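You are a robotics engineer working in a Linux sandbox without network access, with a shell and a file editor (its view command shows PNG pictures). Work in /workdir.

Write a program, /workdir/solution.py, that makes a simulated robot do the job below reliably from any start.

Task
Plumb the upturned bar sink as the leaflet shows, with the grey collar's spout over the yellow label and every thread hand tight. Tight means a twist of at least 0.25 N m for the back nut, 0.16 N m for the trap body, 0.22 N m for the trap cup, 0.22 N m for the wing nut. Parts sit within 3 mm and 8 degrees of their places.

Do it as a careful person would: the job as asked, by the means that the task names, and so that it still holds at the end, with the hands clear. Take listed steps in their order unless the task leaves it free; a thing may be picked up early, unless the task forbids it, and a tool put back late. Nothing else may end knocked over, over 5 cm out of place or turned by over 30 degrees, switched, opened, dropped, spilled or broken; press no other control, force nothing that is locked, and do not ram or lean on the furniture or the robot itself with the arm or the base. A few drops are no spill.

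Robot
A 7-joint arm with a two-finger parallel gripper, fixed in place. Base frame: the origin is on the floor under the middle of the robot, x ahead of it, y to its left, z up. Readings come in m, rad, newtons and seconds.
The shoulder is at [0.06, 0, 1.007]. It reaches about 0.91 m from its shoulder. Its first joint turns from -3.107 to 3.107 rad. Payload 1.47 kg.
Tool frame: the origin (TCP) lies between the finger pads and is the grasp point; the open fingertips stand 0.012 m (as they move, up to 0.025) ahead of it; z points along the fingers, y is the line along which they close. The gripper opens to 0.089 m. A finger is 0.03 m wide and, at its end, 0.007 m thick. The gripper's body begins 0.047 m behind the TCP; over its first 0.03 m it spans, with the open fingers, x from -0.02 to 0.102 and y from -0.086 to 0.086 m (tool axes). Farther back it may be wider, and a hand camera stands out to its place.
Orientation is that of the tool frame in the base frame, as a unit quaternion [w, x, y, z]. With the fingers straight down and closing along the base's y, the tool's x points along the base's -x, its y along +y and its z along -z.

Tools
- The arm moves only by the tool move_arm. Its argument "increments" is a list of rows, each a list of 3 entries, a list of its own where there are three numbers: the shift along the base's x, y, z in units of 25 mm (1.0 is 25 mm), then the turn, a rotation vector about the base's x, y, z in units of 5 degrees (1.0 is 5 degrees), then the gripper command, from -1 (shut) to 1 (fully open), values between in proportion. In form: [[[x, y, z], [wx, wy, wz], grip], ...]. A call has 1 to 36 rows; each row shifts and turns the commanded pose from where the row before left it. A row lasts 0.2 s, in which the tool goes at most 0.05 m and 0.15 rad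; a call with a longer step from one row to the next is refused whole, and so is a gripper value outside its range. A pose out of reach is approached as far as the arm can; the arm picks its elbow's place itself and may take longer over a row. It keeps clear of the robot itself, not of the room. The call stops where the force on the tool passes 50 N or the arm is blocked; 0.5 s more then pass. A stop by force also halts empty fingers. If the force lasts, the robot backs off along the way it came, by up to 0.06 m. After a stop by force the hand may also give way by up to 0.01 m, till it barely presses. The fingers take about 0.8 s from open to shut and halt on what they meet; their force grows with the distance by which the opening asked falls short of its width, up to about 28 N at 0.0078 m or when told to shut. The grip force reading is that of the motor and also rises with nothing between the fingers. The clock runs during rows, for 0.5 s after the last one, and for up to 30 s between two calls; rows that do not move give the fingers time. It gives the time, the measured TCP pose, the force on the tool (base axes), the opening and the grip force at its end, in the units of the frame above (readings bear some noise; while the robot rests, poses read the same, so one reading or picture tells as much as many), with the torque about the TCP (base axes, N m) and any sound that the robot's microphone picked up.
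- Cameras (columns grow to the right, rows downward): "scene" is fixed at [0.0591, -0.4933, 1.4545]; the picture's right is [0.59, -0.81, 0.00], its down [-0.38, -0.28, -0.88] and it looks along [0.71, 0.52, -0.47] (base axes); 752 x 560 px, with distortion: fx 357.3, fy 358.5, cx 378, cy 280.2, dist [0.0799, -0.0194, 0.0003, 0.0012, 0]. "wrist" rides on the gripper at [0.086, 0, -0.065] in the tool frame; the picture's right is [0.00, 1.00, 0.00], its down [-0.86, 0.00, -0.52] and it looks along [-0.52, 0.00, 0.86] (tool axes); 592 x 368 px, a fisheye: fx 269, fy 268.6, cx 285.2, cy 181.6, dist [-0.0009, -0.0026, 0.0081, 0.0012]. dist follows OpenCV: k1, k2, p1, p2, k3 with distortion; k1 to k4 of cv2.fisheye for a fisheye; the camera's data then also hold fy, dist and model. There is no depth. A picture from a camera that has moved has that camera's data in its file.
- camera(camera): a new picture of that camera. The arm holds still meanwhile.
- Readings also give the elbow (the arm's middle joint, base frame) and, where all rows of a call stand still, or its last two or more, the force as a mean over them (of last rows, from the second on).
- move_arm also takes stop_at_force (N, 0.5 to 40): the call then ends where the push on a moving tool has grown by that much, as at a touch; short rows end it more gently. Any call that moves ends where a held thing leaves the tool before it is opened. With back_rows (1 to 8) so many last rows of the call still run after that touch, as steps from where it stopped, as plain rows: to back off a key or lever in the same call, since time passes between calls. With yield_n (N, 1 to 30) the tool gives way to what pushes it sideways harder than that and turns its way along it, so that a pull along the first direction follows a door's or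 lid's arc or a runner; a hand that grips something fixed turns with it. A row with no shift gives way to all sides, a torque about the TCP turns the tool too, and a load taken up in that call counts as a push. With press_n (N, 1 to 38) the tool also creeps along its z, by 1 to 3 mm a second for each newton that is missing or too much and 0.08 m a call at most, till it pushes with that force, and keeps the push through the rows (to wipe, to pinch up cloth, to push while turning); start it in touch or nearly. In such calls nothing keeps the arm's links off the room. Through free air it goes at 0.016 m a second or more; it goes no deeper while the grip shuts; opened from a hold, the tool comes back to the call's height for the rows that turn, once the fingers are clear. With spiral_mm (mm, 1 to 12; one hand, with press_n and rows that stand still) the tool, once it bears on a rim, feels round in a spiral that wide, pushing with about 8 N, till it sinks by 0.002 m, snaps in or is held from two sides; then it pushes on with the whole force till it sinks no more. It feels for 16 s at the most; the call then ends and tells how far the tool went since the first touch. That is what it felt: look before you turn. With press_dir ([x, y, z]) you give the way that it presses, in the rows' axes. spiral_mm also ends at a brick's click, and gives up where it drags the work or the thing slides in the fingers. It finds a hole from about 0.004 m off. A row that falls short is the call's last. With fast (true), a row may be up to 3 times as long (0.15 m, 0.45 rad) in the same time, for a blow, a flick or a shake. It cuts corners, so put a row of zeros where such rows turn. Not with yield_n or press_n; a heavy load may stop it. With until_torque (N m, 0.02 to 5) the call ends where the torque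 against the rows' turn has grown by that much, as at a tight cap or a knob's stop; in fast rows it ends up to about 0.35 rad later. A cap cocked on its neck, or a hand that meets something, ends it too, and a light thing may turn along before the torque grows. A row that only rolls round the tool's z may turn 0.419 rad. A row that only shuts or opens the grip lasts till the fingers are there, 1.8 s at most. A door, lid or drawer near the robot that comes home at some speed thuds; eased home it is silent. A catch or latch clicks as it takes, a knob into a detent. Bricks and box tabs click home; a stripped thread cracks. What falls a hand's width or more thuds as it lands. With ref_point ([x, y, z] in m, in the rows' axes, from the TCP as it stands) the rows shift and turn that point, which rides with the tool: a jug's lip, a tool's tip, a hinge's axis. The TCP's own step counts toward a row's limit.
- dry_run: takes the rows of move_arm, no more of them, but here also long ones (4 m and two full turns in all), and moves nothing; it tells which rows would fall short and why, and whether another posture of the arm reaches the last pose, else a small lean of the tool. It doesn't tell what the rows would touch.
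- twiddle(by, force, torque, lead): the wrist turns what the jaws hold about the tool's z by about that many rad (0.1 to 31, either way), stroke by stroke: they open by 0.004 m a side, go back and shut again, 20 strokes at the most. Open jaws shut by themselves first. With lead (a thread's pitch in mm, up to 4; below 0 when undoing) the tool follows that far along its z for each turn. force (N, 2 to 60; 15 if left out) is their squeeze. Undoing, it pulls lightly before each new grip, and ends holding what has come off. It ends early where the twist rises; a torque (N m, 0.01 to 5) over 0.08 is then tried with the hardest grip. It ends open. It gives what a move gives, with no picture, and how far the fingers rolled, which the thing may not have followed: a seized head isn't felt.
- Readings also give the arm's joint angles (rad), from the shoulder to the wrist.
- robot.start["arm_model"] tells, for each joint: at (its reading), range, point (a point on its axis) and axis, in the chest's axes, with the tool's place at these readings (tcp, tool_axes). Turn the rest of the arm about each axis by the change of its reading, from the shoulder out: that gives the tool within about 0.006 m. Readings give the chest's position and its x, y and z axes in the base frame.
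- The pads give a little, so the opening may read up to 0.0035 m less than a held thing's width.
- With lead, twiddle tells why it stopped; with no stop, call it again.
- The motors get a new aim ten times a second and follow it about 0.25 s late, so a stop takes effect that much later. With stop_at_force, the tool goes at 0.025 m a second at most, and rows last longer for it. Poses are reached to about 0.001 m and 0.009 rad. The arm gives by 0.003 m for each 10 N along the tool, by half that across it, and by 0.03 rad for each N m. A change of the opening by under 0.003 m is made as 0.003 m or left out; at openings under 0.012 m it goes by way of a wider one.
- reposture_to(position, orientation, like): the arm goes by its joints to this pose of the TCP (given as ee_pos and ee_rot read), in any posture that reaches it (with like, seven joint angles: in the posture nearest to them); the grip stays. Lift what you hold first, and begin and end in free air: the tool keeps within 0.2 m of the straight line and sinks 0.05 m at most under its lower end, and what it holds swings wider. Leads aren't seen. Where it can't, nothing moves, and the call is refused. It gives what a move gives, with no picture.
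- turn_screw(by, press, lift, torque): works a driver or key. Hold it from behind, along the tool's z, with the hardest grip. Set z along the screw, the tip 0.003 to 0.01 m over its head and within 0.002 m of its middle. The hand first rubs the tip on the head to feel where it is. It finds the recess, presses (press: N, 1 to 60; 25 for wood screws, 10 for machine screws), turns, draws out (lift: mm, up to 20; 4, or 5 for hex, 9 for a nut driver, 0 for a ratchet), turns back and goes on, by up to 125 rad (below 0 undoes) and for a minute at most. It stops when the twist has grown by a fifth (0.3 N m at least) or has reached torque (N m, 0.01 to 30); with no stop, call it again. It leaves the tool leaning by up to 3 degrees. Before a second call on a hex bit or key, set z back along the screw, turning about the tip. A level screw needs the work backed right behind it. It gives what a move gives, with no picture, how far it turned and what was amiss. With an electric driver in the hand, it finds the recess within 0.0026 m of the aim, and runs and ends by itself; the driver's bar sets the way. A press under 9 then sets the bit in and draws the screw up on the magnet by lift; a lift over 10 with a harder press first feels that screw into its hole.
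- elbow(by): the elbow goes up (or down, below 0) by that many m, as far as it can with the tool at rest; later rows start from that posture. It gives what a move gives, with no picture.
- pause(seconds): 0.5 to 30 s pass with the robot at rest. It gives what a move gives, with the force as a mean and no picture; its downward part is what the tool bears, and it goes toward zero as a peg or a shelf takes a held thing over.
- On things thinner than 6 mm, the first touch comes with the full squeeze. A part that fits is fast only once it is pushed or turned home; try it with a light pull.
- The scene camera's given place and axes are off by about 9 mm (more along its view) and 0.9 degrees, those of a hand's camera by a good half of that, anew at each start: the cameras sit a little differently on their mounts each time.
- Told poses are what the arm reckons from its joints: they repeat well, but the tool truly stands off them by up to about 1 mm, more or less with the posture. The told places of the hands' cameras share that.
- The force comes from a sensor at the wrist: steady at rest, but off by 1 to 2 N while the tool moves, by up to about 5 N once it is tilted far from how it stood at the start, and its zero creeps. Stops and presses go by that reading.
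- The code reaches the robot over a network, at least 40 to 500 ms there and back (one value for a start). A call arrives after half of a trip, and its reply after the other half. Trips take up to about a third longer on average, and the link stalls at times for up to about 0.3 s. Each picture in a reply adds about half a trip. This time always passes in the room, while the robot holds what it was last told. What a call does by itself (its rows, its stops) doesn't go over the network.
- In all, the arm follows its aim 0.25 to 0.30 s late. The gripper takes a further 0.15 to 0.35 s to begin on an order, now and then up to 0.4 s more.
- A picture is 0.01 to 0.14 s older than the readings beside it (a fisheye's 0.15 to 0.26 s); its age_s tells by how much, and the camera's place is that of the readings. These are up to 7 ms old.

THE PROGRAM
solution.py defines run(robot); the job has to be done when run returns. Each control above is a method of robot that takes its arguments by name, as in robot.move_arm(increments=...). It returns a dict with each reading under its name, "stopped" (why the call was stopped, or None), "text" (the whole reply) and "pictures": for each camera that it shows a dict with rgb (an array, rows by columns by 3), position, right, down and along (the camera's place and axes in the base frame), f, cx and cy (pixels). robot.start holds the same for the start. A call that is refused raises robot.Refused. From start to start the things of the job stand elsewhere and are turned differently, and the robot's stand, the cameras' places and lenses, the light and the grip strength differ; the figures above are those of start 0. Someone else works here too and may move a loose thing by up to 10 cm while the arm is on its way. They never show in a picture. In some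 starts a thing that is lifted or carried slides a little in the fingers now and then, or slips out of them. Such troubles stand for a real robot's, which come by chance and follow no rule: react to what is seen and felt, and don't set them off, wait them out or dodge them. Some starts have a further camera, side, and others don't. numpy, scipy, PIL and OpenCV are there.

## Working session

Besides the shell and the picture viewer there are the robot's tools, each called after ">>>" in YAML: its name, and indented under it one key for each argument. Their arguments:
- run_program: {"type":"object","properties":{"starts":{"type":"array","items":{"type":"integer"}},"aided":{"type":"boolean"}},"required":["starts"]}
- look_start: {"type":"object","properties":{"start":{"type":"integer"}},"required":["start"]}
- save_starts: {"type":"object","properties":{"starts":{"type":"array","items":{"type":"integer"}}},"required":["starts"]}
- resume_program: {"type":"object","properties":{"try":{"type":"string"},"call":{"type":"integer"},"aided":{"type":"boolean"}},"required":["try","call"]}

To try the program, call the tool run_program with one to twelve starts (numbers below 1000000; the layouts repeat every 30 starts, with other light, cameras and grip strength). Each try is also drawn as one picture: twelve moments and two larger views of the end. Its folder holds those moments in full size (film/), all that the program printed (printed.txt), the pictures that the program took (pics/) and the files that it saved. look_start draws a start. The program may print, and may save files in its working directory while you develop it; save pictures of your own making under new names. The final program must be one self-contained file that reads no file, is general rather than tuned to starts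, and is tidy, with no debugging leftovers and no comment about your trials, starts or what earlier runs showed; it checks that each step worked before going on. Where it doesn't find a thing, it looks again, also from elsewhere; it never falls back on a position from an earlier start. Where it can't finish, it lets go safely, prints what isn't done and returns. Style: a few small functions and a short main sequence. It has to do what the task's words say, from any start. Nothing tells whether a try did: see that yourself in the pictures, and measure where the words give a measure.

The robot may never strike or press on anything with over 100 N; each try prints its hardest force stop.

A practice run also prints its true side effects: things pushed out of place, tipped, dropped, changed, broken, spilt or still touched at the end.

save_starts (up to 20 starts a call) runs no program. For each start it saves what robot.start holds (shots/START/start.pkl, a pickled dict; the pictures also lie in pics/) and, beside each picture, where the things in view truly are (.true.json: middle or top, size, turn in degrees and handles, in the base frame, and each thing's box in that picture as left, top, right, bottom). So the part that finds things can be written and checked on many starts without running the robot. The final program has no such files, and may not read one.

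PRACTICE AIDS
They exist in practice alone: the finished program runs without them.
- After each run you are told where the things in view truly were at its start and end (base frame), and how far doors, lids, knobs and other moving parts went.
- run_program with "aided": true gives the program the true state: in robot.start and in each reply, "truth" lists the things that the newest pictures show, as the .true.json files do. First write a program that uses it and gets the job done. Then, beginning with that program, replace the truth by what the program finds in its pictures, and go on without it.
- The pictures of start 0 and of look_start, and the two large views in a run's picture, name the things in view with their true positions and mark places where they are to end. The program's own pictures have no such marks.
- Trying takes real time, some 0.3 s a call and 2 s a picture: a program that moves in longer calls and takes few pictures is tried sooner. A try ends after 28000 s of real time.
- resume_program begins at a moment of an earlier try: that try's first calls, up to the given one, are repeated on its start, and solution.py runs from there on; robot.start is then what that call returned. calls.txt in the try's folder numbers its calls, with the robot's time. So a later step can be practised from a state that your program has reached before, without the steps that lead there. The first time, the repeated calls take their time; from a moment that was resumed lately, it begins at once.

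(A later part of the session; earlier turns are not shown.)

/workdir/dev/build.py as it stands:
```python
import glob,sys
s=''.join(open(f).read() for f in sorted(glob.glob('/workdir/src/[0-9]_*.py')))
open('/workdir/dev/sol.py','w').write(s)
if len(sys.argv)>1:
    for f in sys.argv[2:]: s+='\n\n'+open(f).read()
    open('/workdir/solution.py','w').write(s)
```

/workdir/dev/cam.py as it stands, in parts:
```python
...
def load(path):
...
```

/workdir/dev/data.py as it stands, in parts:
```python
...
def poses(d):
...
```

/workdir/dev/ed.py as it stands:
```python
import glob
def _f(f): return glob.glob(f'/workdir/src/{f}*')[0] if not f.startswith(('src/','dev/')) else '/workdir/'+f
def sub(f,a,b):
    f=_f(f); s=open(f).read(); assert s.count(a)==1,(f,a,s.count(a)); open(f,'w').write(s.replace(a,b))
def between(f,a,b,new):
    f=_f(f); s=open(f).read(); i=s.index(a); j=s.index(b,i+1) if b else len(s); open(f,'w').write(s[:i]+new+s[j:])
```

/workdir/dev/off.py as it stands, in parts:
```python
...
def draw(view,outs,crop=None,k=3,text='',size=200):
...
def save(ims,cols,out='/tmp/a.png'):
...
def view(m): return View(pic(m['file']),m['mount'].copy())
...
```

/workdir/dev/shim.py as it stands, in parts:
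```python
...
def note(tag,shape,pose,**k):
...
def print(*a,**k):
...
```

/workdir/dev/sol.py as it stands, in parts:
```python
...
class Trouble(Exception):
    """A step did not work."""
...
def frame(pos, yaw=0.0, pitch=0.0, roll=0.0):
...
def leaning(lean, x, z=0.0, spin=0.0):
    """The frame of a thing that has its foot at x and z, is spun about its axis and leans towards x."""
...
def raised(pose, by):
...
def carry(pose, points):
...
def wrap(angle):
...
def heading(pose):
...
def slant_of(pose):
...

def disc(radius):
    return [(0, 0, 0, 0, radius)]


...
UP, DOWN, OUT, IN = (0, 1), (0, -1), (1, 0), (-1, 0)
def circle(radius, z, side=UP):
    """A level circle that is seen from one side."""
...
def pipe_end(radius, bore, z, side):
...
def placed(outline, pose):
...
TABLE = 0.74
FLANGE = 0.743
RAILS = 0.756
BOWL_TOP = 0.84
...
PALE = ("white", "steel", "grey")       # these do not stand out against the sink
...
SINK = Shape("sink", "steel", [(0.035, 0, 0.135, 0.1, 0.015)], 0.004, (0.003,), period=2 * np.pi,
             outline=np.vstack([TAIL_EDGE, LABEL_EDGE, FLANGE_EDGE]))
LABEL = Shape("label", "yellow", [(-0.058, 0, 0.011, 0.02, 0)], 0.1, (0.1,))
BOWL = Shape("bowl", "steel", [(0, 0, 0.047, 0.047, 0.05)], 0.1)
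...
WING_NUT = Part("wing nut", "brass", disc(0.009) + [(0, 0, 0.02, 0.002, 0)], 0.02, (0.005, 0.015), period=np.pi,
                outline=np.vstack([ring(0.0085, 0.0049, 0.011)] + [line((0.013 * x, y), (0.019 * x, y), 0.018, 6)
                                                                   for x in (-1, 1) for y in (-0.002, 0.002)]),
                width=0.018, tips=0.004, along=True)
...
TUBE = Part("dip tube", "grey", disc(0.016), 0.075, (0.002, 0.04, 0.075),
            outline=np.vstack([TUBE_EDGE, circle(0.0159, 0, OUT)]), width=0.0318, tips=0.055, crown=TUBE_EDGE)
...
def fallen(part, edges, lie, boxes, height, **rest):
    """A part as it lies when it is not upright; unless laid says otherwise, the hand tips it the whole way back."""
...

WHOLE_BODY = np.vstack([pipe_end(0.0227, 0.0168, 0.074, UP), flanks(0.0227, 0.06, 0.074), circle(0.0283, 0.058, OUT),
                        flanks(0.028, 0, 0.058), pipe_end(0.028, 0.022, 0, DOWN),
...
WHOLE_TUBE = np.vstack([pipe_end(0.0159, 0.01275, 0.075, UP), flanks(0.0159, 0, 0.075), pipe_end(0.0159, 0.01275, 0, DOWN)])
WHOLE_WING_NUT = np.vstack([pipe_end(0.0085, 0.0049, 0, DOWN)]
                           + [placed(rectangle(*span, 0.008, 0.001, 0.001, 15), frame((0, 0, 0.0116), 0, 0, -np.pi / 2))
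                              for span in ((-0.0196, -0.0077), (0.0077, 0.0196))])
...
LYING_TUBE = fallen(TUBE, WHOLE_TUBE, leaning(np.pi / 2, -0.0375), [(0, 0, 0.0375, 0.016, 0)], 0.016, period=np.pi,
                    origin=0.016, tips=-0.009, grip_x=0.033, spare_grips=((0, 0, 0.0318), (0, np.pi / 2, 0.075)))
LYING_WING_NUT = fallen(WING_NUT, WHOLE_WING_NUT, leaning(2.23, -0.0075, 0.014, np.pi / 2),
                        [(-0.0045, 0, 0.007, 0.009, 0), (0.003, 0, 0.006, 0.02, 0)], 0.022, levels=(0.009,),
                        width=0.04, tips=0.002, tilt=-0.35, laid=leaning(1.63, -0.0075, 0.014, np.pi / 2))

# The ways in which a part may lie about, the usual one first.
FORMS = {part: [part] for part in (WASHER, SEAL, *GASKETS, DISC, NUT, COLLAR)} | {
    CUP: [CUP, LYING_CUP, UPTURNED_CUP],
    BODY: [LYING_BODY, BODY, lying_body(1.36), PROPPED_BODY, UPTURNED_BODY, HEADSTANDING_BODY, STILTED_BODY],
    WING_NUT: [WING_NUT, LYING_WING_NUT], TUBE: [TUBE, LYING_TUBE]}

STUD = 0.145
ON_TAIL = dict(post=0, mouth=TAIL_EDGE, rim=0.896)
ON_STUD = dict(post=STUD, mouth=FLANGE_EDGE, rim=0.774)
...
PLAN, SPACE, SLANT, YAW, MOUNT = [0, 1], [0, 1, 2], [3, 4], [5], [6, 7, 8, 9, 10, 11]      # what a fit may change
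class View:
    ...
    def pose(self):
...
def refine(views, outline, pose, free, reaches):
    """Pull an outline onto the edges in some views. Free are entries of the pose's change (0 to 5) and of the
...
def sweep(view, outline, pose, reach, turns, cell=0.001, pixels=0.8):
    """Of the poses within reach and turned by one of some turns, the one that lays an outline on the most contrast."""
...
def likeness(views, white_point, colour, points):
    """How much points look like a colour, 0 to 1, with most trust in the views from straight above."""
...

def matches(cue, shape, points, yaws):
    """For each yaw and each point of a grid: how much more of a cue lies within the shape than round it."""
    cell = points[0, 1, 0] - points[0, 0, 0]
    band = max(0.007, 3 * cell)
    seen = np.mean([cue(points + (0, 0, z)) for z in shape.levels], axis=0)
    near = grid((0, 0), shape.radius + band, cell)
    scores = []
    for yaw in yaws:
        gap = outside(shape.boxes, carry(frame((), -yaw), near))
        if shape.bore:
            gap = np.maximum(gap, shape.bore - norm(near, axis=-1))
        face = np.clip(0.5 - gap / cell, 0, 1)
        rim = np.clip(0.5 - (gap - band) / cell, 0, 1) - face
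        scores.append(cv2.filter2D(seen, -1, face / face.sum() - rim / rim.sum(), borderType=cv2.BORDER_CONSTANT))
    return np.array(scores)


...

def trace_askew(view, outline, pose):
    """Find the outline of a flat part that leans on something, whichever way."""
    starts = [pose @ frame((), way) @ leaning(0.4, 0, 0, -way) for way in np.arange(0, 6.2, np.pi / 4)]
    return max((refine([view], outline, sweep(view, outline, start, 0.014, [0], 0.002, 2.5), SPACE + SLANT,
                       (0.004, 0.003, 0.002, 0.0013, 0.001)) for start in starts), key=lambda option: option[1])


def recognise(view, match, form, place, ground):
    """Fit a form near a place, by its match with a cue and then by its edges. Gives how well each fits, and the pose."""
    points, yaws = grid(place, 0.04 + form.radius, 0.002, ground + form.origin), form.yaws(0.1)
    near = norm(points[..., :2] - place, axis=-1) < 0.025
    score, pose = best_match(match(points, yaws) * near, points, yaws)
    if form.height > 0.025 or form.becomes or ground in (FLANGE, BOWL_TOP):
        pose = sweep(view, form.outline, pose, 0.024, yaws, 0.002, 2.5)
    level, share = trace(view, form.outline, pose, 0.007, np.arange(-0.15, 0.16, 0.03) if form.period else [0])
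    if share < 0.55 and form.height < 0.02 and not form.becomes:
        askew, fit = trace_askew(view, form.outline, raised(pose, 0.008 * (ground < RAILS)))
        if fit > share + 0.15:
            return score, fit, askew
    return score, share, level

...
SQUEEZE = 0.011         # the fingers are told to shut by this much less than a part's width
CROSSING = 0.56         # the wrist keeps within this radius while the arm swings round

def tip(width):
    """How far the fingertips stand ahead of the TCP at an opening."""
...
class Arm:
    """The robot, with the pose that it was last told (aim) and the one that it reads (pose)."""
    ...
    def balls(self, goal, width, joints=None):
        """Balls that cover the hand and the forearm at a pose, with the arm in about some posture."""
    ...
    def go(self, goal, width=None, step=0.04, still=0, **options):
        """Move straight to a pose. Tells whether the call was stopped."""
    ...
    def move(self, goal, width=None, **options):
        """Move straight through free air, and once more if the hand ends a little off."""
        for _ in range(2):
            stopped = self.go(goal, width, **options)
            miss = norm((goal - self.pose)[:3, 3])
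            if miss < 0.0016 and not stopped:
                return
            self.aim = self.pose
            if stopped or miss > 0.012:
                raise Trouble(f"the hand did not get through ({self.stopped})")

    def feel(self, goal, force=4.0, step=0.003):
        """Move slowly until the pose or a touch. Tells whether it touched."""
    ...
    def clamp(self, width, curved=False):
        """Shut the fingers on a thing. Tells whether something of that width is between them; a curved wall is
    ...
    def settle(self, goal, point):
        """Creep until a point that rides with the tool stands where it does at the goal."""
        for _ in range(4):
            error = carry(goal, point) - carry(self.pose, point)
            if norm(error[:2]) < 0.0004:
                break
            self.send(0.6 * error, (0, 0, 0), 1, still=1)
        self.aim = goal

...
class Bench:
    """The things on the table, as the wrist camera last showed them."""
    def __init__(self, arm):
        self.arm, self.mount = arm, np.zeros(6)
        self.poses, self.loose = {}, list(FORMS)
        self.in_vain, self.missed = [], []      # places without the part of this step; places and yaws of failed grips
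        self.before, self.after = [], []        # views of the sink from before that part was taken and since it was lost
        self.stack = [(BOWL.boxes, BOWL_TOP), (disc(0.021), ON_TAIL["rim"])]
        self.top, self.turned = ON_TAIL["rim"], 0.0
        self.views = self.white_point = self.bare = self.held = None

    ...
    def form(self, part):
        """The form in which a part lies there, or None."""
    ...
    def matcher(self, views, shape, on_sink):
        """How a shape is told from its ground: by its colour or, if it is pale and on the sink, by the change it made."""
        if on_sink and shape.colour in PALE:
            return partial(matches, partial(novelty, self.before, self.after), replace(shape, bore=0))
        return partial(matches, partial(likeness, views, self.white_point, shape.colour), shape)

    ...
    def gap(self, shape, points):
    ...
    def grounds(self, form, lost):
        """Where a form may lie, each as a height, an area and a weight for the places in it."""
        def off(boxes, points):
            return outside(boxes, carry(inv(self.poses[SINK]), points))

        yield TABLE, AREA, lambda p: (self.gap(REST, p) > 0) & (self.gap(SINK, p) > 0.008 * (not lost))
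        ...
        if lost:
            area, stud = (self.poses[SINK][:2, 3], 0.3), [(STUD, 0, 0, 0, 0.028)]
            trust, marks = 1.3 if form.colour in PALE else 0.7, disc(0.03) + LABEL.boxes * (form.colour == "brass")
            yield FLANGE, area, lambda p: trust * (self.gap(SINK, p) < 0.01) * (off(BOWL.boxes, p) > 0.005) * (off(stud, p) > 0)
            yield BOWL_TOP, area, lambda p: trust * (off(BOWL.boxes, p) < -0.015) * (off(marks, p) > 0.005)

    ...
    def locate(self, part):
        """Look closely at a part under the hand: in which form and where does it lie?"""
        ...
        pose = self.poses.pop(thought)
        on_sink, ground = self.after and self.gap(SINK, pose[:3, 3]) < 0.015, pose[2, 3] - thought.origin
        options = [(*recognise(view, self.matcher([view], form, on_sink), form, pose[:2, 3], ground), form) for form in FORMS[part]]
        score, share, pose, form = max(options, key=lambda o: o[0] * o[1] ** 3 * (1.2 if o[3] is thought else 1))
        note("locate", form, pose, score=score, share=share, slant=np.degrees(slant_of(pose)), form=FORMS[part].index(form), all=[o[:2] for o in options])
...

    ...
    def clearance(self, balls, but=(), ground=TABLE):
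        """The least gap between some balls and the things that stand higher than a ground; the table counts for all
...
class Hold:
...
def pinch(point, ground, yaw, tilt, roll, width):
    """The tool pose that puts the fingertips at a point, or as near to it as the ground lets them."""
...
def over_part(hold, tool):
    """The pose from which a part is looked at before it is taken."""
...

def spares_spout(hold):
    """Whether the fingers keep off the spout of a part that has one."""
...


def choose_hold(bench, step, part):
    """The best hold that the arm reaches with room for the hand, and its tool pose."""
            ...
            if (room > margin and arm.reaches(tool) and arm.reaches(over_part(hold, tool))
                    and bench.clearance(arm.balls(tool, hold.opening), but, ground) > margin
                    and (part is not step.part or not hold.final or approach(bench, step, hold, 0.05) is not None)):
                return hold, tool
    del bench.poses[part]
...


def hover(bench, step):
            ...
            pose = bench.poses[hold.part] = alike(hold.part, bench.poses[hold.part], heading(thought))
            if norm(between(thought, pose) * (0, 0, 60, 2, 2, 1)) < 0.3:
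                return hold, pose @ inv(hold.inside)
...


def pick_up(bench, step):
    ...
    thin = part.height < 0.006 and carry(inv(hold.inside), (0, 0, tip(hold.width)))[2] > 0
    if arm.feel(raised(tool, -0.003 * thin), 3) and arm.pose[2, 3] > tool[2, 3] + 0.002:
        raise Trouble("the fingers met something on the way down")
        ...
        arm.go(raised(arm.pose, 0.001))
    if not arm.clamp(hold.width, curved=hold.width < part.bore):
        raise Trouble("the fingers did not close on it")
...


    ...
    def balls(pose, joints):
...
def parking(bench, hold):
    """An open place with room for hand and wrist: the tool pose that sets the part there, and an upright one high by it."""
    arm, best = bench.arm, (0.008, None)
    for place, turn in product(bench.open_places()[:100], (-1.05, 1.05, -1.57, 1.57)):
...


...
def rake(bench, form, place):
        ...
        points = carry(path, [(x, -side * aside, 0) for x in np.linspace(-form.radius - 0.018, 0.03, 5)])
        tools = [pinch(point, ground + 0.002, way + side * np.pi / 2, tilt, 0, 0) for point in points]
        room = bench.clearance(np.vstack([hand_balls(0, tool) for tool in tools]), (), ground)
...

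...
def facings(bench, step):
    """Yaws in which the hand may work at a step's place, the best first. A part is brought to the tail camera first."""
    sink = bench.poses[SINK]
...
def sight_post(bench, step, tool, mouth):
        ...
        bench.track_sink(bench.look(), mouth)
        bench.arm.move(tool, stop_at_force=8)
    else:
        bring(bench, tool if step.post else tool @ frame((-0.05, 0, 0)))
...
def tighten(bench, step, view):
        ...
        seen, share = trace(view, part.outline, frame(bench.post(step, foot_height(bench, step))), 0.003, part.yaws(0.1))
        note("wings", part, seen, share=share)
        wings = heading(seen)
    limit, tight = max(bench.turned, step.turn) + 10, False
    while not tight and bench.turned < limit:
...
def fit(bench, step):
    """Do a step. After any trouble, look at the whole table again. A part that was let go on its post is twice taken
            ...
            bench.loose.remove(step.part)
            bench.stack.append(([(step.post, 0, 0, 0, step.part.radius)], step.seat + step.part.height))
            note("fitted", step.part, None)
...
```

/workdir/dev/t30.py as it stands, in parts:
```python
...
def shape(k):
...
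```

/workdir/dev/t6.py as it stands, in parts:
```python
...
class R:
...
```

```bash
cd /workdir/dev; (python3 t19.py $(seq 0 14) > /tmp/old_a.txt & python3 t19.py $(seq 15 29) > /tmp/old_b.txt; wait); cp -r ../src /tmp/src_049; cat > p.py <<'EOF'
from ed import *
# stud
sub('4_','self.stack = [(BOWL.boxes, BOWL_TOP), (disc(0.021), ON_TAIL["rim"])]','self.stack = [(BOWL.boxes, BOWL_TOP), (disc(0.021), ON_TAIL["rim"]), (disc(0.004, STUD), ON_STUD["rim"])]')
sub('1_','''def disc(radius):
    return [(0, 0, 0, 0, radius)]''','''def disc(radius, x=0.0):
    return [(x, 0, 0, 0, radius)]''')
sub('4_','area, stud = (self.poses[SINK][:2, 3], 0.3), [(STUD, 0, 0, 0, 0.028)]','area, stud = (self.poses[SINK][:2, 3], 0.3), disc(0.015, STUD)')
sub('6_','bench.stack.append(([(step.post, 0, 0, 0, step.part.radius)], step.seat + step.part.height))','bench.stack.append((disc(step.part.radius, step.post), step.seat + step.part.height))')
# guarded descents
sub('3_','''        """Move straight through free air, and once more if the hand ends a little off."""
''','''        """Move straight through free air, downwards ready to stop at a touch, and once more if the hand ends a little off."""
        if goal[2, 3] < self.aim[2, 3] - 0.002:
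            options.setdefault("stop_at_force", 8)
''')
sub('6_','''        bench.arm.move(tool, stop_at_force=8)
''','''        bench.arm.move(tool)
''')
# flange
sub('1_','FLANGE = 0.743','FLANGE = 0.744')
sub('4_','''        on_sink, ground = self.after and self.gap(SINK, pose[:3, 3]) < 0.015, pose[2, 3] - thought.origin
        options = [(*recognise(view, self.matcher([view], form, on_sink), form, pose[:2, 3], ground), form) for form in FORMS[part]]
''','''        gap = self.gap(SINK, pose[:3, 3])
        on_sink, ground = self.after and gap < 0.015, max(pose[2, 3] - thought.origin, FLANGE if gap < 0 else TABLE)
        options = [(*recognise(view, self.matcher([view], form, on_sink), form, pose[:2, 3], ground), form) for form in FORMS[part]]
''')
# probe
between('5_','    if arm.feel(raised(tool, -0.003 * thin), 3)','    if not arm.clamp(hold.width, curved','''    advance = max(tip(hold.width) - tip(hold.opening), 0)
    touched = arm.feel(raised(tool, -advance - 0.003 * thin), 3)
    short = (arm.pose - tool)[2, 3]
    if touched and short > 0.002:
        raise Trouble("the fingers met something on the way down")
    arm.go(raised(tool, short + max(advance + 0.0004, 0.001)) if touched or thin else tool)
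''')
# wing nut forms
between('1_','LYING_WING_NUT = fallen','\n# The ways in which','')
sub('1_','''WHOLE_BODY = np.vstack(''','''def lying_wing_nut(lean, x, z):
    """The wing nut on its side, with its foot at x and z."""
    return fallen(WING_NUT, WHOLE_WING_NUT, leaning(lean, x, z, np.pi / 2), [(-0.0045, 0, 0.007, 0.009, 0), (0.003, 0, 0.006, 0.02, 0)],
                  0.022, levels=(0.009,), width=0.04, tips=0.002, spare_grips=((-0.001, np.pi / 2, 0.021),), tilt=-0.35,
                  laid=leaning(1.57, x, z, np.pi / 2))


WHOLE_BODY = np.vstack(''')
sub('1_','WING_NUT: [WING_NUT, LYING_WING_NUT], TUBE: [TUBE, LYING_TUBE]}','''WING_NUT: [WING_NUT, lying_wing_nut(2.23, -0.0075, 0.014), lying_wing_nut(1.57, -0.0095, 0.0095)],
    TUBE: [TUBE, LYING_TUBE]}''')
sub('1_','WHOLE_WING_NUT = np.vstack([pipe_end(0.0085, 0.0049, 0, DOWN)]','WHOLE_WING_NUT = np.vstack([pipe_end(0.0085, 0.0049, 0, DOWN), circle(0.0085, 0.011, OUT)]')
sub('5_','arm, best = bench.arm, (0.008, None)','arm, best = bench.arm, (0.002, None)')
# novelty
sub('2_','''def matches(cue, shape, points, yaws):
    """For each yaw and each point of a grid: how much more of a cue lies within the shape than round it."""''','''def matches(cue, shape, points, yaws, surround=1.0):
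    """For each yaw and each point of a grid: how much of a cue lies within the shape, less a share of what lies round it."""''')
sub('2_','face / face.sum() - rim / rim.sum()','face / face.sum() - surround * rim / rim.sum()')
sub('4_','replace(shape, bore=0))','replace(shape, bore=0), surround=0.3)')
sub('4_','trust, marks = 1.3 if form.colour in PALE else 0.7, disc(0.03) + LABEL.boxes * (form.colour == "brass")','marks = disc(0.03) + LABEL.boxes * (form.colour == "brass")')
sub('4_','lambda p: trust * (self.gap(SINK, p) < 0.01)','lambda p: 0.8 * (self.gap(SINK, p) < 0.005)')
sub('4_','lambda p: trust * (off(BOWL','lambda p: 0.8 * (off(BOWL')
# askew
between('2_','def trace_askew','def recognise','''def trace_askew(view, form, pose):
    """Find the outline of a flat part that leans on something, whichever way, and does not reach into the table."""
    starts = [pose @ frame((), way) @ leaning(0.4, 0, 0, -way) for way in np.arange(0, 6.2, np.pi / 4)]
    fits = [refine([view], form.outline, sweep(view, form.outline, start, 0.014, [0], 0.002, 2.5), SPACE + SLANT,
                   (0.004, 0.003, 0.002, 0.0013, 0.001)) for start in starts]
    fits = [fit for fit in fits if fit[0][2, 3] - form.width / 2 * np.sin(slant_of(fit[0])) > TABLE - 0.005]
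    return max(fits, key=lambda fit: fit[1], default=(pose, 0))


''')
sub('2_','trace_askew(view, form.outline, raised','trace_askew(view, form, raised')
sub('5_','''    for _ in range(4):
        hold, tool = choose_hold(bench, step, bench.form(step.part))''','''    for leeway in (0.3, 0.3, 0.5, 0.8):
        hold, tool = choose_hold(bench, step, bench.form(step.part))''')
sub('5_','(0, 0, 60, 2, 2, 1)) < 0.3:','(0, 0, 60, 2, 2, 1)) < leeway:')
# line of sight
sub('5_','''def spares_spout(hold):''','''def line_of_sight(hold, tool):
    """Balls along the way from the camera over a part down to the part."""
    lens, place = carry(over_part(hold, tool), CAMERA), carry(tool, hold.inside[:3, 3])
    return np.linspace((*lens, 0.015), (*place, 0), 20)[:-1]


def spares_spout(hold):''')
sub('3_','''CROSSING = 0.56 ''','''CAMERA = (0.086, 0, -0.065)
CROSSING = 0.56 ''')
sub('5_','''                    and bench.clearance(arm.balls(tool, hold.opening), but, ground) > margin
''','''                    and bench.clearance(arm.balls(tool, hold.opening), but, ground) > margin
                    and (margin < 0 or bench.clearance(line_of_sight(hold, tool), but, ground) > 0)
''')
# rake
sub('5_','pinch(point, ground + 0.002, way','pinch(point, ground + min(0.005, form.height / 2), way')
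# wing nut there?
sub('6_','''        wings = heading(seen)
''','''        if likeness([view], bench.white_point, part.colour, placed(circle(0.0067, 0.011), seen)[None, :, :3]).mean() < 0.1:
            raise Trouble("it is not on its post")
        wings = heading(seen)
''')
sub('6_','note("wings", part, seen, share=share)','note("wings", part, seen, share=share, brass=likeness([view], bench.white_point, part.colour, placed(circle(0.0067, 0.011), seen)[None, :, :3]).mean())')
sub('6_','''"""Yaws in which the hand may work at a step's place, the best first. A part is brought to the tail camera first."""''','''"""Yaws in which the hand may work at a step's place, the best first: at the tail, the way that a held part is going."""''')
EOF
python3 p.py; python3 build.py; (python3 t19.py $(seq 0 14) > /tmp/new_a.txt & python3 t19.py $(seq 15 29) > /tmp/new_b.txt; wait); cat /tmp/old_[ab].txt | sed 's/ [0-9]*$//' > /tmp/o.txt; cat /tmp/new_[ab].txt | sed 's/ [0-9]*$//' > /tmp/n.txt; diff /tmp/o.txt /tmp/n.txt
```

```text
(no output)
```

```bash
cd /workdir/dev; wc -l /tmp/n.txt; head -5 /tmp/n.txt; grep -c "FAIL\|HIGH\|!" /tmp/n.txt; cat > t33.py <<'EOF'
from off import *
from t30 import shape
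from t6 import R
D=pickle.load(open('wing.pkl','rb')); ims=[]
st=pickle.load(open('/workdir/shots/3/start.pkl','rb'))
for run,m,t in D:
    b=Bench(Arm(R(st))); b.poses={shape(k):v.copy() for k,v in m['poses'].items()}; b.white_point=m['white']; v=view(m); b.look=lambda:v
    got={}
    sol.note=lambda tag,f,p,**k: got.update(f=f,p=p,**k)
    try: b.locate(WING_NUT); ok=''
    except Trouble: ok='REJ'
    c=carry(got['p'],(0,0,0.008))
    print(run[-3:],m['n'],'tilt',t['tilt'],'form',got['form'],np.round(got['all'],2).tolist(),'err',np.round(1000*(c-t['centre'])),round(np.degrees(wrap(heading(got['p'])-np.radians(t['yaw'])))),ok)
    ims.append(draw(v,[placed(got['f'].outline,got['p'])],k=2,size=110,text=f"{run[-3:]} {m['n']} t{t['tilt']}"))
save(ims,8)
EOF
python3 t33.py
```

```text
30 /tmp/n.txt
0 was:3,11 dis:6,18 nut:7,18 gas:5,19 col:5,20 gas:5,19 nut*:4,4 nut:3,20 bod*:3,10 bod*:5,8 bod:9,20 sea:5,24 tub:4,26 cup:4,29
1 was:7,16 dis:5,12 nut:7,12 gas:5,19 col*:9,12 col:7,20 gas:5,19 nut*:6,12 nut:4,20 bod*:9,11 bod:5,20 sea:5,24 tub:3,26 cup*:3,5 cup:5,29
2 was:2,11 dis:5,18 nut:5,12 gas:5,19 col*:2,5 col:7,20 gas:4,19 nut:4,20 bod*:6,10 bod:8,20 sea:6,24 tub:3,26 cup:4,29
3 was:6,16 dis:4,12 nut:6,12 gas:4,19 col*:5,9 col:6,20 gas:3,19 nut:3,20 bod*:6,9 bod:6,20 sea:4,24 tub:4,26 cup:5,29
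4 was:6,16 dis:4,12 nut*:7,9 nut:7,12 gas:5,19 col*:2,5 col:5,20 gas:5,19 nut*:5,12 nut:5,20 bod*:11,11 bod:5,20 sea:5,24 tub:5,26 cup:5,29
2
273 501 tilt 97 form 2 [[0.5, 0.3], [0.53, 0.35], [0.53, 0.55]] err [-1. -0. -4.] 98 
273 506 tilt 97 form 1 [[0.42, 0.31], [0.55, 0.32], [0.55, 0.31]] err [-18.  18.  -4.] -45 REJ
273 511 tilt 97 form 2 [[0.47, 0.27], [0.55, 0.35], [0.55, 0.51]] err [-1. -0. -4.] 97 
273 516 tilt 97 form 0 [[0.42, 0.38], [0.54, 0.3], [0.54, 0.34]] err [ 4.  8. -4.] 146 
273 669 tilt 97 form 2 [[0.46, 0.27], [0.53, 0.29], [0.53, 0.48]] err [-1. -0. -4.] 97 
273 735 tilt 97 form 2 [[0.57, 0.3], [0.63, 0.39], [0.63, 0.48]] err [-0. -1. -4.] 92 
273 739 tilt 97 form 2 [[0.52, 0.37], [0.64, 0.47], [0.64, 0.61]] err [ 0. -0. -4.] 96 
273 843 tilt 117 form 2 [[0.53, 0.36], [0.66, 0.37], [0.66, 0.45]] err [ 3. -4.  0.] -90 
273 847 tilt 117 form 1 [[0.56, 0.43], [0.68, 0.54], [0.68, 0.51]] err [-1.  1.  0.] 96 
273 851 tilt 117 form 1 [[0.57, 0.44], [0.68, 0.52], [0.68, 0.47]] err [-1.  0.  0.] 96 
273 876 tilt 128 form 1 [[0.43, 0.27], [0.59, 0.78], [0.59, 0.4]] err [-1.  1.  0.] 90 
274 478 tilt 90 form 2 [[0.5, 0.28], [0.68, 0.36], [0.68, 0.66]] err [-1. -2. -5.] 91 
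274 482 tilt 90 form 2 [[0.48, 0.22], [0.67, 0.27], [0.67, 0.65]] err [-2. -3. -5.] 91 
274 632 tilt 90 form 2 [[0.5, 0.25], [0.71, 0.46], [0.71, 0.56]] err [-2. -2. -5.] 83 
274 636 tilt 90 form 2 [[0.37, 0.33], [0.57, 0.39], [0.57, 0.48]] err [-1. -0. -1.] 77 
274 640 tilt 90 form 2 [[0.38, 0.37], [0.59, 0.38], [0.59, 0.43]] err [-1.  0. -1.] 77 
275 505 tilt 76 form 1 [[0.35, 0.42], [0.67, 0.34], [0.67, 0.36]] err [-1.  6. -3.] 124 REJ
275 509 tilt 76 form 2 [[0.57, 0.38], [0.63, 0.5], [0.63, 0.56]] err [-2.  0. -3.] -92 
275 513 tilt 76 form 1 [[0.37, 0.31], [0.65, 0.44], [0.65, 0.42]] err [ 2. -0. -3.] -85 
275 517 tilt 76 form 2 [[0.35, 0.4], [0.68, 0.36], [0.68, 0.43]] err [-1.  0. -3.] -73 
275 542 tilt 76 form 2 [[0.36, 0.43], [0.65, 0.33], [0.65, 0.37]] err [-1.  0. -3.] -73 
275 695 tilt 76 form 1 [[0.36, 0.43], [0.67, 0.41], [0.67, 0.37]] err [ 2. -1. -3.] -85 
275 699 tilt 76 form 2 [[0.36, 0.3], [0.67, 0.39], [0.67, 0.45]] err [-1.  2. -3.] -73 
275 703 tilt 76 form 2 [[0.6, 0.4], [0.63, 0.48], [0.63, 0.57]] err [-2. -1. -3.] -92 
275 707 tilt 76 form 1 [[0.36, 0.27], [0.67, 0.39], [0.67, 0.41]] err [ 2. -1. -3.] -86 
276 949 tilt 128 form 1 [[0.49, 0.32], [0.64, 0.65], [0.64, 0.31]] err [-1.  0.  0.] 90 
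276 957 tilt 128 form 1 [[0.46, 0.25], [0.6, 0.63], [0.6, 0.53]] err [-1.  0.  0.] 89 
276 965 tilt 128 form 1 [[0.47, 0.25], [0.61, 0.68], [0.61, 0.52]] err [-1.  0.  0.] 90 
276 993 tilt 128 form 1 [[0.4, 0.26], [0.57, 0.72], [0.57, 0.44]] err [0. 2. 0.] 90 
```

View /tmp/a.png

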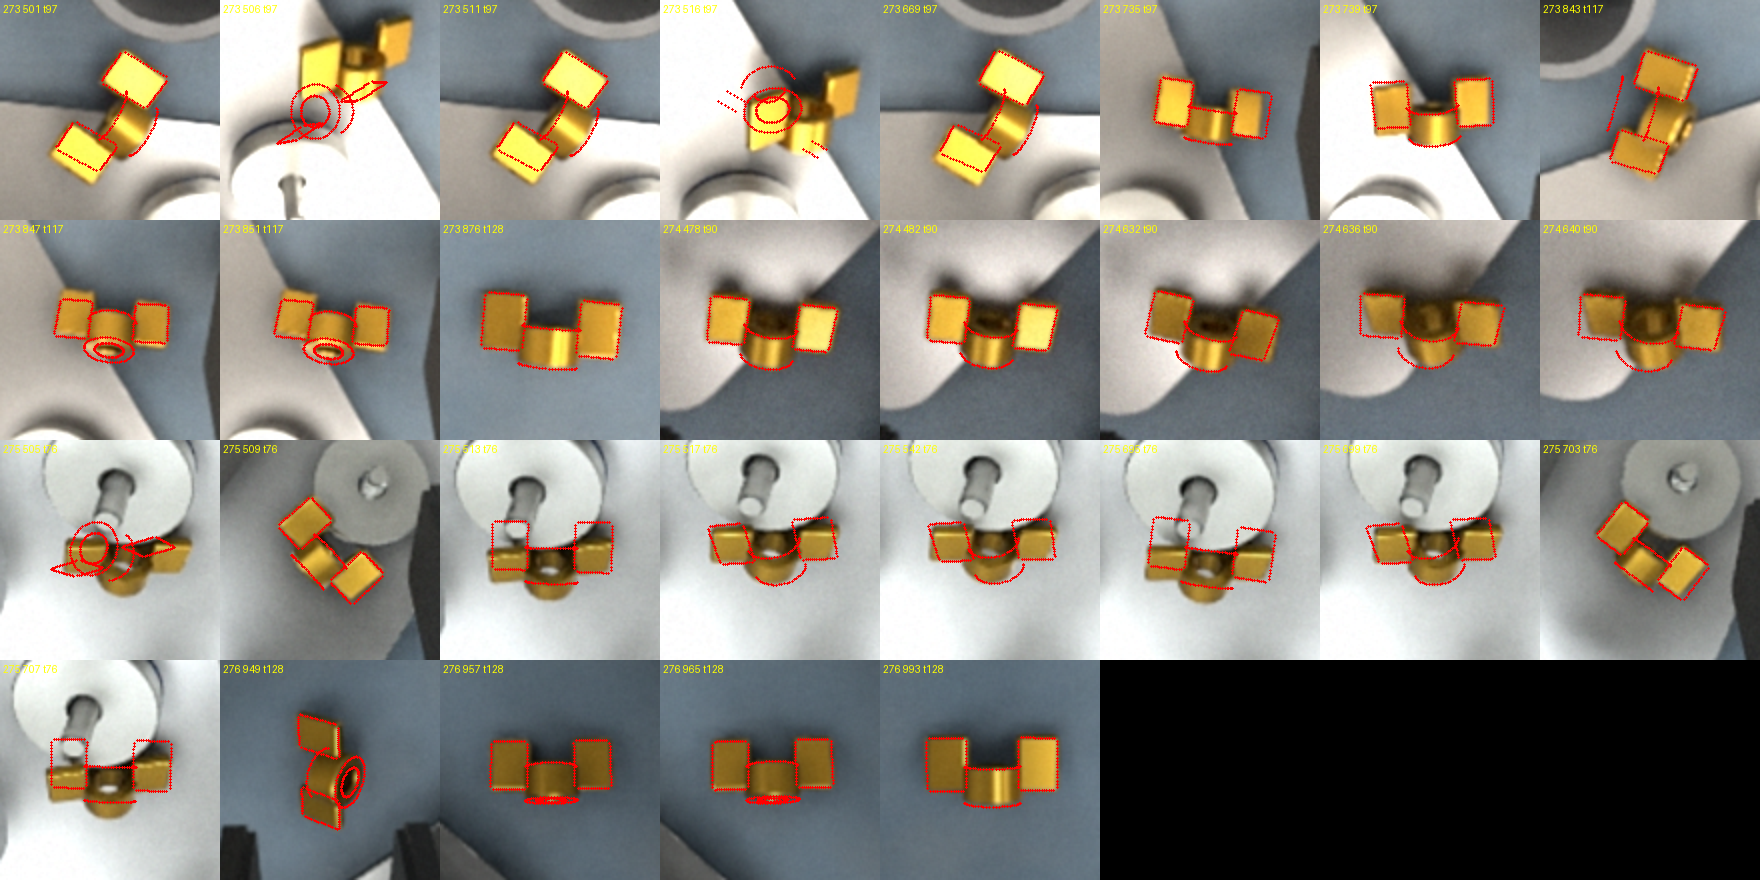

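```bash
cd /workdir/dev; cat > p.py <<'EOF'
from ed import *
sub('2_','pose = sweep(view, form.outline, pose, 0.024, yaws, 0.002, 2.5)','pose = sweep(view, form.outline, pose, 0.024 if form.colour in PALE else 0.006, yaws, 0.002, 2.5)')
EOF
python3 p.py; python3 build.py; python3 t33.py | cut -c1-120 | grep -v "^276"; cd ..; python3 dev/build.py x dev/shim.py dev/drops4.py
```

```text
273 501 tilt 97 form 1 [[0.5, 0.3], [0.53, 0.32], [0.53, 0.25]] err [-4.  6. -4.] -170 REJ
273 506 tilt 97 form 1 [[0.42, 0.31], [0.55, 0.33], [0.55, 0.32]] err [-7.  5. -4.] 170 REJ
273 511 tilt 97 form 1 [[0.47, 0.27], [0.55, 0.34], [0.55, 0.24]] err [-5.  8. -4.] -177 REJ
273 516 tilt 97 form 0 [[0.42, 0.38], [0.54, 0.3], [0.54, 0.34]] err [ 4.  8. -4.] 146 
273 669 tilt 97 form 0 [[0.46, 0.27], [0.53, 0.24], [0.53, 0.27]] err [-7. -4. -4.] -144 REJ
273 735 tilt 97 form 2 [[0.57, 0.3], [0.63, 0.39], [0.63, 0.48]] err [-0. -1. -4.] 92 
273 739 tilt 97 form 2 [[0.52, 0.37], [0.64, 0.47], [0.64, 0.61]] err [ 0. -0. -4.] 96 
273 843 tilt 117 form 2 [[0.53, 0.36], [0.66, 0.37], [0.66, 0.45]] err [ 3. -4.  0.] -90 
273 847 tilt 117 form 1 [[0.56, 0.43], [0.68, 0.54], [0.68, 0.51]] err [-1.  1.  0.] 96 
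273 851 tilt 117 form 1 [[0.57, 0.44], [0.68, 0.52], [0.68, 0.47]] err [-1.  0.  0.] 96 
273 876 tilt 128 form 1 [[0.43, 0.27], [0.59, 0.78], [0.59, 0.4]] err [-1.  1.  0.] 90 
274 478 tilt 90 form 2 [[0.5, 0.28], [0.68, 0.36], [0.68, 0.66]] err [-1. -2. -5.] 91 
274 482 tilt 90 form 2 [[0.48, 0.22], [0.67, 0.27], [0.67, 0.65]] err [-2. -3. -5.] 91 
274 632 tilt 90 form 2 [[0.5, 0.25], [0.71, 0.46], [0.71, 0.56]] err [-2. -2. -5.] 83 
274 636 tilt 90 form 2 [[0.37, 0.36], [0.57, 0.39], [0.57, 0.48]] err [-1. -0. -1.] 77 
274 640 tilt 90 form 2 [[0.38, 0.3], [0.59, 0.38], [0.59, 0.43]] err [-1.  0. -1.] 77 
275 505 tilt 76 form 1 [[0.35, 0.35], [0.67, 0.34], [0.67, 0.36]] err [-1.  6. -3.] 124 REJ
275 509 tilt 76 form 2 [[0.57, 0.37], [0.63, 0.5], [0.63, 0.56]] err [-2.  0. -3.] -92 
275 513 tilt 76 form 2 [[0.37, 0.31], [0.65, 0.36], [0.65, 0.42]] err [-1.  0. -3.] -73 
275 517 tilt 76 form 2 [[0.35, 0.34], [0.68, 0.36], [0.68, 0.43]] err [-1.  0. -3.] -73 
275 542 tilt 76 form 2 [[0.36, 0.37], [0.65, 0.33], [0.65, 0.37]] err [-1.  0. -3.] -73 
275 695 tilt 76 form 1 [[0.36, 0.45], [0.67, 0.41], [0.67, 0.37]] err [ 2. -1. -3.] -85 
275 699 tilt 76 form 2 [[0.36, 0.38], [0.67, 0.39], [0.67, 0.45]] err [-1.  2. -3.] -73 
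275 703 tilt 76 form 2 [[0.6, 0.22], [0.63, 0.48], [0.63, 0.57]] err [-2. -1. -3.] -92 
275 707 tilt 76 form 1 [[0.36, 0.27], [0.67, 0.41], [0.67, 0.41]] err [-6. 11. -3.] 105 
```

>>> run_program:
  starts: [279,280,281,282,283,284]
  aided: true

```text
start 279: the program ran to its end; ended at 1014 s after 594 calls; force stops 0; side effects: none; picture: runs/050_start279/film.png
truly, at the start (base frame, m): bar sink middle [0.489, 0.124, 0.818], turned 1.0 degrees; black gasket middle [0.427, 0.387, 0.758], turned -90.0 degrees; overflow collar middle [0.69, 0.356, 0.749], turned 37.0 degrees; black gasket middle [0.427, 0.311, 0.758], turned -90.0 degrees; dip tube middle [0.654, -0.179, 0.777], turned -134.0 degrees; red seal middle [0.503, 0.387, 0.758], turned -90.0 degrees; blue washer middle [0.503, 0.311, 0.758], turned -90.0 degrees; clamp disc middle [0.499, -0.304, 0.744], turned -172.0 degrees; back nut middle [0.389, 0.504, 0.746], turned -68.0 degrees; trap body middle [0.467, -0.108, 0.765], turned -56.0 degrees; trap cup middle [0.608, -0.064, 0.768], turned -152.0 degrees; wing nut middle [0.385, -0.252, 0.75], turned -75.0 degrees; seal rest middle [0.465, 0.349, 0.748], turned -90.0 degrees
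truly, at the end (base frame, m): bar sink middle [0.486, 0.125, 0.818], turned 2.0 degrees; black gasket middle [0.427, 0.387, 0.758], turned -90.0 degrees; overflow collar middle [0.69, 0.356, 0.749], turned 37.0 degrees; black gasket middle [0.427, 0.311, 0.758], turned -90.0 degrees; dip tube middle [0.654, -0.179, 0.777], turned -134.0 degrees; red seal middle [0.503, 0.387, 0.758], turned -90.0 degrees; clamp disc middle [0.596, 0.128, 0.752], turned -157.0 degrees; back nut middle [0.389, 0.504, 0.746], turned -68.0 degrees; trap body middle [0.467, -0.108, 0.765], turned -56.0 degrees; trap cup middle [0.608, -0.064, 0.768], turned -152.0 degrees; wing nut middle [0.596, 0.127, 0.767], turned -161.0 degrees; waste leaflet middle [0.913, 0.164, 0.873], turned -86.0 degrees; seal rest middle [0.465, 0.349, 0.748], turned -90.0 degrees
blue washer: INJECTED DROP at [ 0.169 -0.008  0.094]
clamp disc: INJECTED DROP at [ 0.165 -0.096  0.085]
clamp disc: INJECTED DROP at [ 0.175 -0.011  0.087]
clamp disc: INJECTED DROP at [ 0.149 -0.071  0.052]
wing nut: INJECTED DROP at [0.166 0.053 0.089]
wing nut: INJECTED DROP at [0.13  0.097 0.083]
All parts are fitted.

start 280: the program ran to its end; ended at 1181 s after 620 calls; force stops 0; side effects: none; picture: runs/050_start280/film.png
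truly, at the start (base frame, m): bar sink middle [0.498, 0.193, 0.818], turned 179.0 degrees; black gasket middle [0.379, 0.477, 0.758], turned -96.0 degrees; overflow collar middle [0.583, 0.412, 0.749], turned -154.0 degrees; black gasket middle [0.371, 0.401, 0.758], turned -96.0 degrees; dip tube middle [0.611, -0.004, 0.777], turned 110.0 degrees; red seal middle [0.454, 0.469, 0.758], turned -96.0 degrees; blue washer middle [0.447, 0.393, 0.758], turned -96.0 degrees; clamp disc middle [0.585, -0.087, 0.744], turned 107.0 degrees; back nut middle [0.651, 0.513, 0.746], turned -156.0 degrees; trap body middle [0.32, -0.007, 0.765], turned -24.0 degrees; trap cup middle [0.351, -0.127, 0.768], turned 167.0 degrees; wing nut middle [0.637, -0.177, 0.75], turned -49.0 degrees; seal rest middle [0.413, 0.435, 0.748], turned -96.0 degrees
truly, at the end (base frame, m): bar sink middle [0.498, 0.193, 0.818], turned 179.0 degrees; black gasket middle [0.379, 0.477, 0.758], turned -96.0 degrees; overflow collar middle [0.583, 0.412, 0.749], turned -154.0 degrees; black gasket middle [0.371, 0.401, 0.758], turned -96.0 degrees; dip tube middle [0.611, -0.004, 0.777], turned 110.0 degrees; red seal middle [0.454, 0.469, 0.758], turned -96.0 degrees; blue washer middle [0.388, 0.195, 0.746], turned 1.0 degrees; clamp disc middle [0.388, 0.194, 0.752], turned -142.0 degrees; back nut middle [0.651, 0.513, 0.746], turned -156.0 degrees; trap body middle [0.32, -0.007, 0.765], turned -24.0 degrees; trap cup middle [0.351, -0.127, 0.768], turned 167.0 degrees; wing nut middle [0.388, 0.194, 0.767], turned 7.0 degrees; seal rest middle [0.413, 0.435, 0.748], turned -96.0 degrees
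blue washer: INJECTED DROP at [0.155 0.07  0.101]
clamp disc: INJECTED DROP at [ 0.141 -0.083  0.073]
clamp disc: INJECTED DROP at [ 0.184 -0.093  0.104]
clamp disc: INJECTED DROP at [0.137 0.095 0.074]
wing nut: the fingers did not close on it
wing nut: INJECTED DROP at [0.116 0.087 0.068]
wing nut: INJECTED DROP at [ 0.168 -0.069  0.095]
All parts are fitted.

start 281: the program ran to its end; ended at 1337 s after 713 calls; force stops 0; side effects: none; picture: runs/050_start281/film.png
truly, at the start (base frame, m): bar sink middle [0.532, 0.154, 0.818], turned -87.0 degrees; black gasket middle [0.485, 0.478, 0.758], turned -85.0 degrees; overflow collar middle [0.736, 0.042, 0.749], turned -61.0 degrees; black gasket middle [0.491, 0.402, 0.758], turned -85.0 degrees; dip tube middle [0.676, -0.066, 0.777], turned 176.0 degrees; red seal middle [0.561, 0.484, 0.758], turned -85.0 degrees; blue washer middle [0.567, 0.408, 0.758], turned -85.0 degrees; clamp disc middle [0.597, -0.052, 0.744], turned 131.0 degrees; back nut middle [0.728, 0.357, 0.746], turned 176.0 degrees; trap body middle [0.404, -0.079, 0.765], turned -95.0 degrees; trap cup middle [0.391, -0.204, 0.768], turned -100.0 degrees; wing nut middle [0.463, -0.267, 0.75], turned -107.0 degrees
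truly, at the end (base frame, m): bar sink middle [0.532, 0.154, 0.818], turned -87.0 degrees; black gasket middle [0.485, 0.478, 0.758], turned -85.0 degrees; overflow collar middle [0.736, 0.042, 0.749], turned -61.0 degrees; black gasket middle [0.491, 0.402, 0.758], turned -85.0 degrees; dip tube middle [0.676, -0.066, 0.777], turned 176.0 degrees; red seal middle [0.561, 0.484, 0.758], turned -85.0 degrees; clamp disc middle [0.537, 0.044, 0.752], turned -175.0 degrees; back nut middle [0.728, 0.357, 0.746], turned 176.0 degrees; trap body middle [0.404, -0.079, 0.765], turned -95.0 degrees; trap cup middle [0.391, -0.204, 0.768], turned -100.0 degrees; wing nut middle [0.497, 0.063, 0.754], turned -27.0 degrees; waste leaflet middle [0.921, 0.104, 0.873], turned -85.0 degrees
blue washer: INJECTED DROP at [ 0.147 -0.04   0.098]
clamp disc: INJECTED DROP at [ 0.175 -0.069  0.069]
clamp disc: INJECTED DROP at [ 0.172 -0.072  0.104]
clamp disc: INJECTED DROP at [ 0.128 -0.032  0.11 ]
wing nut: INJECTED DROP at [ 0.124 -0.039  0.108]
wing nut: the fingers met something on the way down
wing nut: the fingers met something on the way down
wing nut: the fingers met something on the way down
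wing nut: the fingers met something on the way down
wing nut: the fingers met something on the way down
wing nut: the fingers met something on the way down
wing nut: the fingers met something on the way down
wing nut: it is not on its post
wing nut: the fingers met something on the way down
wing nut: the fingers met something on the way down
wing nut: it is not on its post
Not done: wing nut

start 282: the program ran to its end; ended at 1112 s after 606 calls; force stops 0; side effects: none; picture: runs/050_start282/film.png
truly, at the start (base frame, m): bar sink middle [0.477, 0.195, 0.818], turned -90.0 degrees; black gasket middle [0.476, 0.499, 0.758], turned -86.0 degrees; overflow collar middle [0.662, 0.351, 0.749], turned -65.0 degrees; black gasket middle [0.482, 0.423, 0.758], turned -86.0 degrees; dip tube middle [0.62, 0.003, 0.777], turned 39.0 degrees; red seal middle [0.552, 0.505, 0.758], turned -86.0 degrees; blue washer middle [0.558, 0.429, 0.758], turned -86.0 degrees; clamp disc middle [0.65, 0.128, 0.744], turned -113.0 degrees; back nut middle [0.686, 0.226, 0.746], turned 24.0 degrees; trap body middle [0.521, -0.037, 0.765], turned -71.0 degrees; trap cup middle [0.465, -0.142, 0.768], turned 85.0 degrees; wing nut middle [0.536, -0.119, 0.75], turned 147.0 degrees; seal rest middle [0.517, 0.464, 0.748], turned -86.0 degrees
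truly, at the end (base frame, m): bar sink middle [0.477, 0.195, 0.818], turned -90.0 degrees; black gasket middle [0.476, 0.499, 0.758], turned -86.0 degrees; overflow collar middle [0.662, 0.351, 0.749], turned -65.0 degrees; black gasket middle [0.482, 0.423, 0.758], turned -86.0 degrees; dip tube middle [0.62, 0.003, 0.777], turned 39.0 degrees; red seal middle [0.552, 0.505, 0.758], turned -86.0 degrees; clamp disc middle [0.476, 0.086, 0.752], turned 45.0 degrees; back nut middle [0.686, 0.226, 0.746], turned 24.0 degrees; trap body middle [0.521, -0.037, 0.765], turned -71.0 degrees; trap cup middle [0.465, -0.142, 0.768], turned 85.0 degrees; wing nut middle [0.476, 0.085, 0.767], turned -76.0 degrees; waste leaflet middle [0.842, 0.164, 0.873], turned -90.0 degrees
blue washer: INJECTED DROP at [ 0.17  -0.075  0.09 ]
clamp disc: INJECTED DROP at [ 0.17  -0.087  0.096]
clamp disc: INJECTED DROP at [ 0.149 -0.058  0.069]
clamp disc: INJECTED DROP at [0.177 0.05  0.109]
wing nut: INJECTED DROP at [0.125 0.052 0.109]
wing nut: INJECTED DROP at [ 0.146 -0.057  0.087]
All parts are fitted.

start 283: the program ran to its end; ended at 1202 s after 729 calls; force stops 0; side effects: none; picture: runs/050_start283/film.png
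truly, at the start (base frame, m): bar sink middle [0.495, 0.162, 0.818], turned -7.0 degrees; black gasket middle [0.516, 0.444, 0.758], turned -102.0 degrees; overflow collar middle [0.721, 0.333, 0.749], turned 113.0 degrees; black gasket middle [0.5, 0.369, 0.758], turned -102.0 degrees; dip tube middle [0.519, -0.238, 0.777], turned -22.0 degrees; red seal middle [0.59, 0.428, 0.758], turned -102.0 degrees; blue washer middle [0.574, 0.354, 0.758], turned -102.0 degrees; clamp disc middle [0.705, -0.193, 0.744], turned 42.0 degrees; back nut middle [0.503, 0.574, 0.746], turned 108.0 degrees; trap body middle [0.552, -0.14, 0.765], turned 14.0 degrees; trap cup middle [0.721, -0.026, 0.768], turned -16.0 degrees; wing nut middle [0.373, -0.08, 0.75], turned 27.0 degrees; seal rest middle [0.545, 0.399, 0.748], turned -102.0 degrees
truly, at the end (base frame, m): bar sink middle [0.495, 0.162, 0.818], turned -7.0 degrees; black gasket middle [0.516, 0.444, 0.758], turned -102.0 degrees; overflow collar middle [0.721, 0.333, 0.749], turned 113.0 degrees; black gasket middle [0.5, 0.369, 0.758], turned -102.0 degrees; dip tube middle [0.519, -0.238, 0.777], turned -22.0 degrees; red seal middle [0.59, 0.428, 0.758], turned -102.0 degrees; blue washer middle [0.605, 0.149, 0.746], turned 115.0 degrees; clamp disc middle [0.616, 0.232, 0.748], turned 176.0 degrees; back nut middle [0.503, 0.574, 0.746], turned 108.0 degrees; trap body middle [0.552, -0.14, 0.765], turned 14.0 degrees; trap cup middle [0.721, -0.026, 0.768], turned -16.0 degrees; wing nut middle [0.373, -0.08, 0.75], turned 27.0 degrees; seal rest middle [0.545, 0.399, 0.748], turned -102.0 degrees; waste leaflet middle [0.927, 0.22, 0.873], turned -76.0 degrees
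blue washer: INJECTED DROP at [ 0.169 -0.085  0.089]
clamp disc: INJECTED DROP at [0.183 0.089 0.062]
clamp disc: INJECTED DROP at [ 0.176 -0.074  0.087]
clamp disc: INJECTED DROP at [0.148 0.083 0.071]
clamp disc: it is not on its post
clamp disc: it is not on its post
clamp disc: it is not on its post
clamp disc: it is not on its post
clamp disc: it is not on its post
clamp disc: it is not on its post
clamp disc: it is not on its post
clamp disc: it is not on its post
clamp disc: it is not on its post
Not done: clamp disc, wing nut

start 284: the program ran to its end; ended at 1135 s after 668 calls; force stops 0; side effects: none; picture: runs/050_start284/film.png
truly, at the start (base frame, m): bar sink middle [0.46, 0.238, 0.818], turned -86.0 degrees; black gasket middle [0.388, 0.559, 0.758], turned -87.0 degrees; overflow collar middle [0.709, 0.523, 0.749], turned -28.0 degrees; black gasket middle [0.391, 0.484, 0.758], turned -87.0 degrees; dip tube middle [0.541, -0.162, 0.777], turned -19.0 degrees; red seal middle [0.464, 0.563, 0.758], turned -87.0 degrees; blue washer middle [0.467, 0.487, 0.758], turned -87.0 degrees; clamp disc middle [0.465, -0.041, 0.744], turned 72.0 degrees; back nut middle [0.581, 0.498, 0.746], turned -122.0 degrees; trap body middle [0.631, -0.062, 0.765], turned 104.0 degrees; trap cup middle [0.343, -0.014, 0.768], turned 170.0 degrees; wing nut middle [0.646, 0.188, 0.75], turned 145.0 degrees; seal rest middle [0.427, 0.523, 0.748], turned -87.0 degrees
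truly, at the end (base frame, m): bar sink middle [0.46, 0.238, 0.818], turned -86.0 degrees; black gasket middle [0.388, 0.559, 0.758], turned -87.0 degrees; overflow collar middle [0.709, 0.523, 0.749], turned -28.0 degrees; black gasket middle [0.391, 0.484, 0.758], turned -87.0 degrees; dip tube middle [0.541, -0.162, 0.777], turned -19.0 degrees; red seal middle [0.464, 0.563, 0.758], turned -87.0 degrees; blue washer middle [0.467, 0.128, 0.746], turned -61.0 degrees; clamp disc middle [0.509, 0.14, 0.748], turned -64.0 degrees; back nut middle [0.581, 0.498, 0.746], turned -122.0 degrees; trap body middle [0.631, -0.062, 0.765], turned 104.0 degrees; trap cup middle [0.343, -0.014, 0.768], turned 170.0 degrees; wing nut middle [0.646, 0.188, 0.75], turned 145.0 degrees; waste leaflet middle [0.865, 0.198, 0.873], turned -106.0 degrees
blue washer: INJECTED DROP at [ 0.179 -0.081  0.1  ]
clamp disc: INJECTED DROP at [0.136 0.043 0.102]
clamp disc: it is not on its post
clamp disc: it is not on its post
clamp disc: it is not on its post
clamp disc: it is not on its post
clamp disc: it is not on its post
clamp disc: it is not on its post
clamp disc: it is not on its post
clamp disc: it is not on its post
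clamp disc: it is not on its post
clamp disc: it is not on its post
clamp disc: it is not on its post
Not done: clamp disc, wing nut
```

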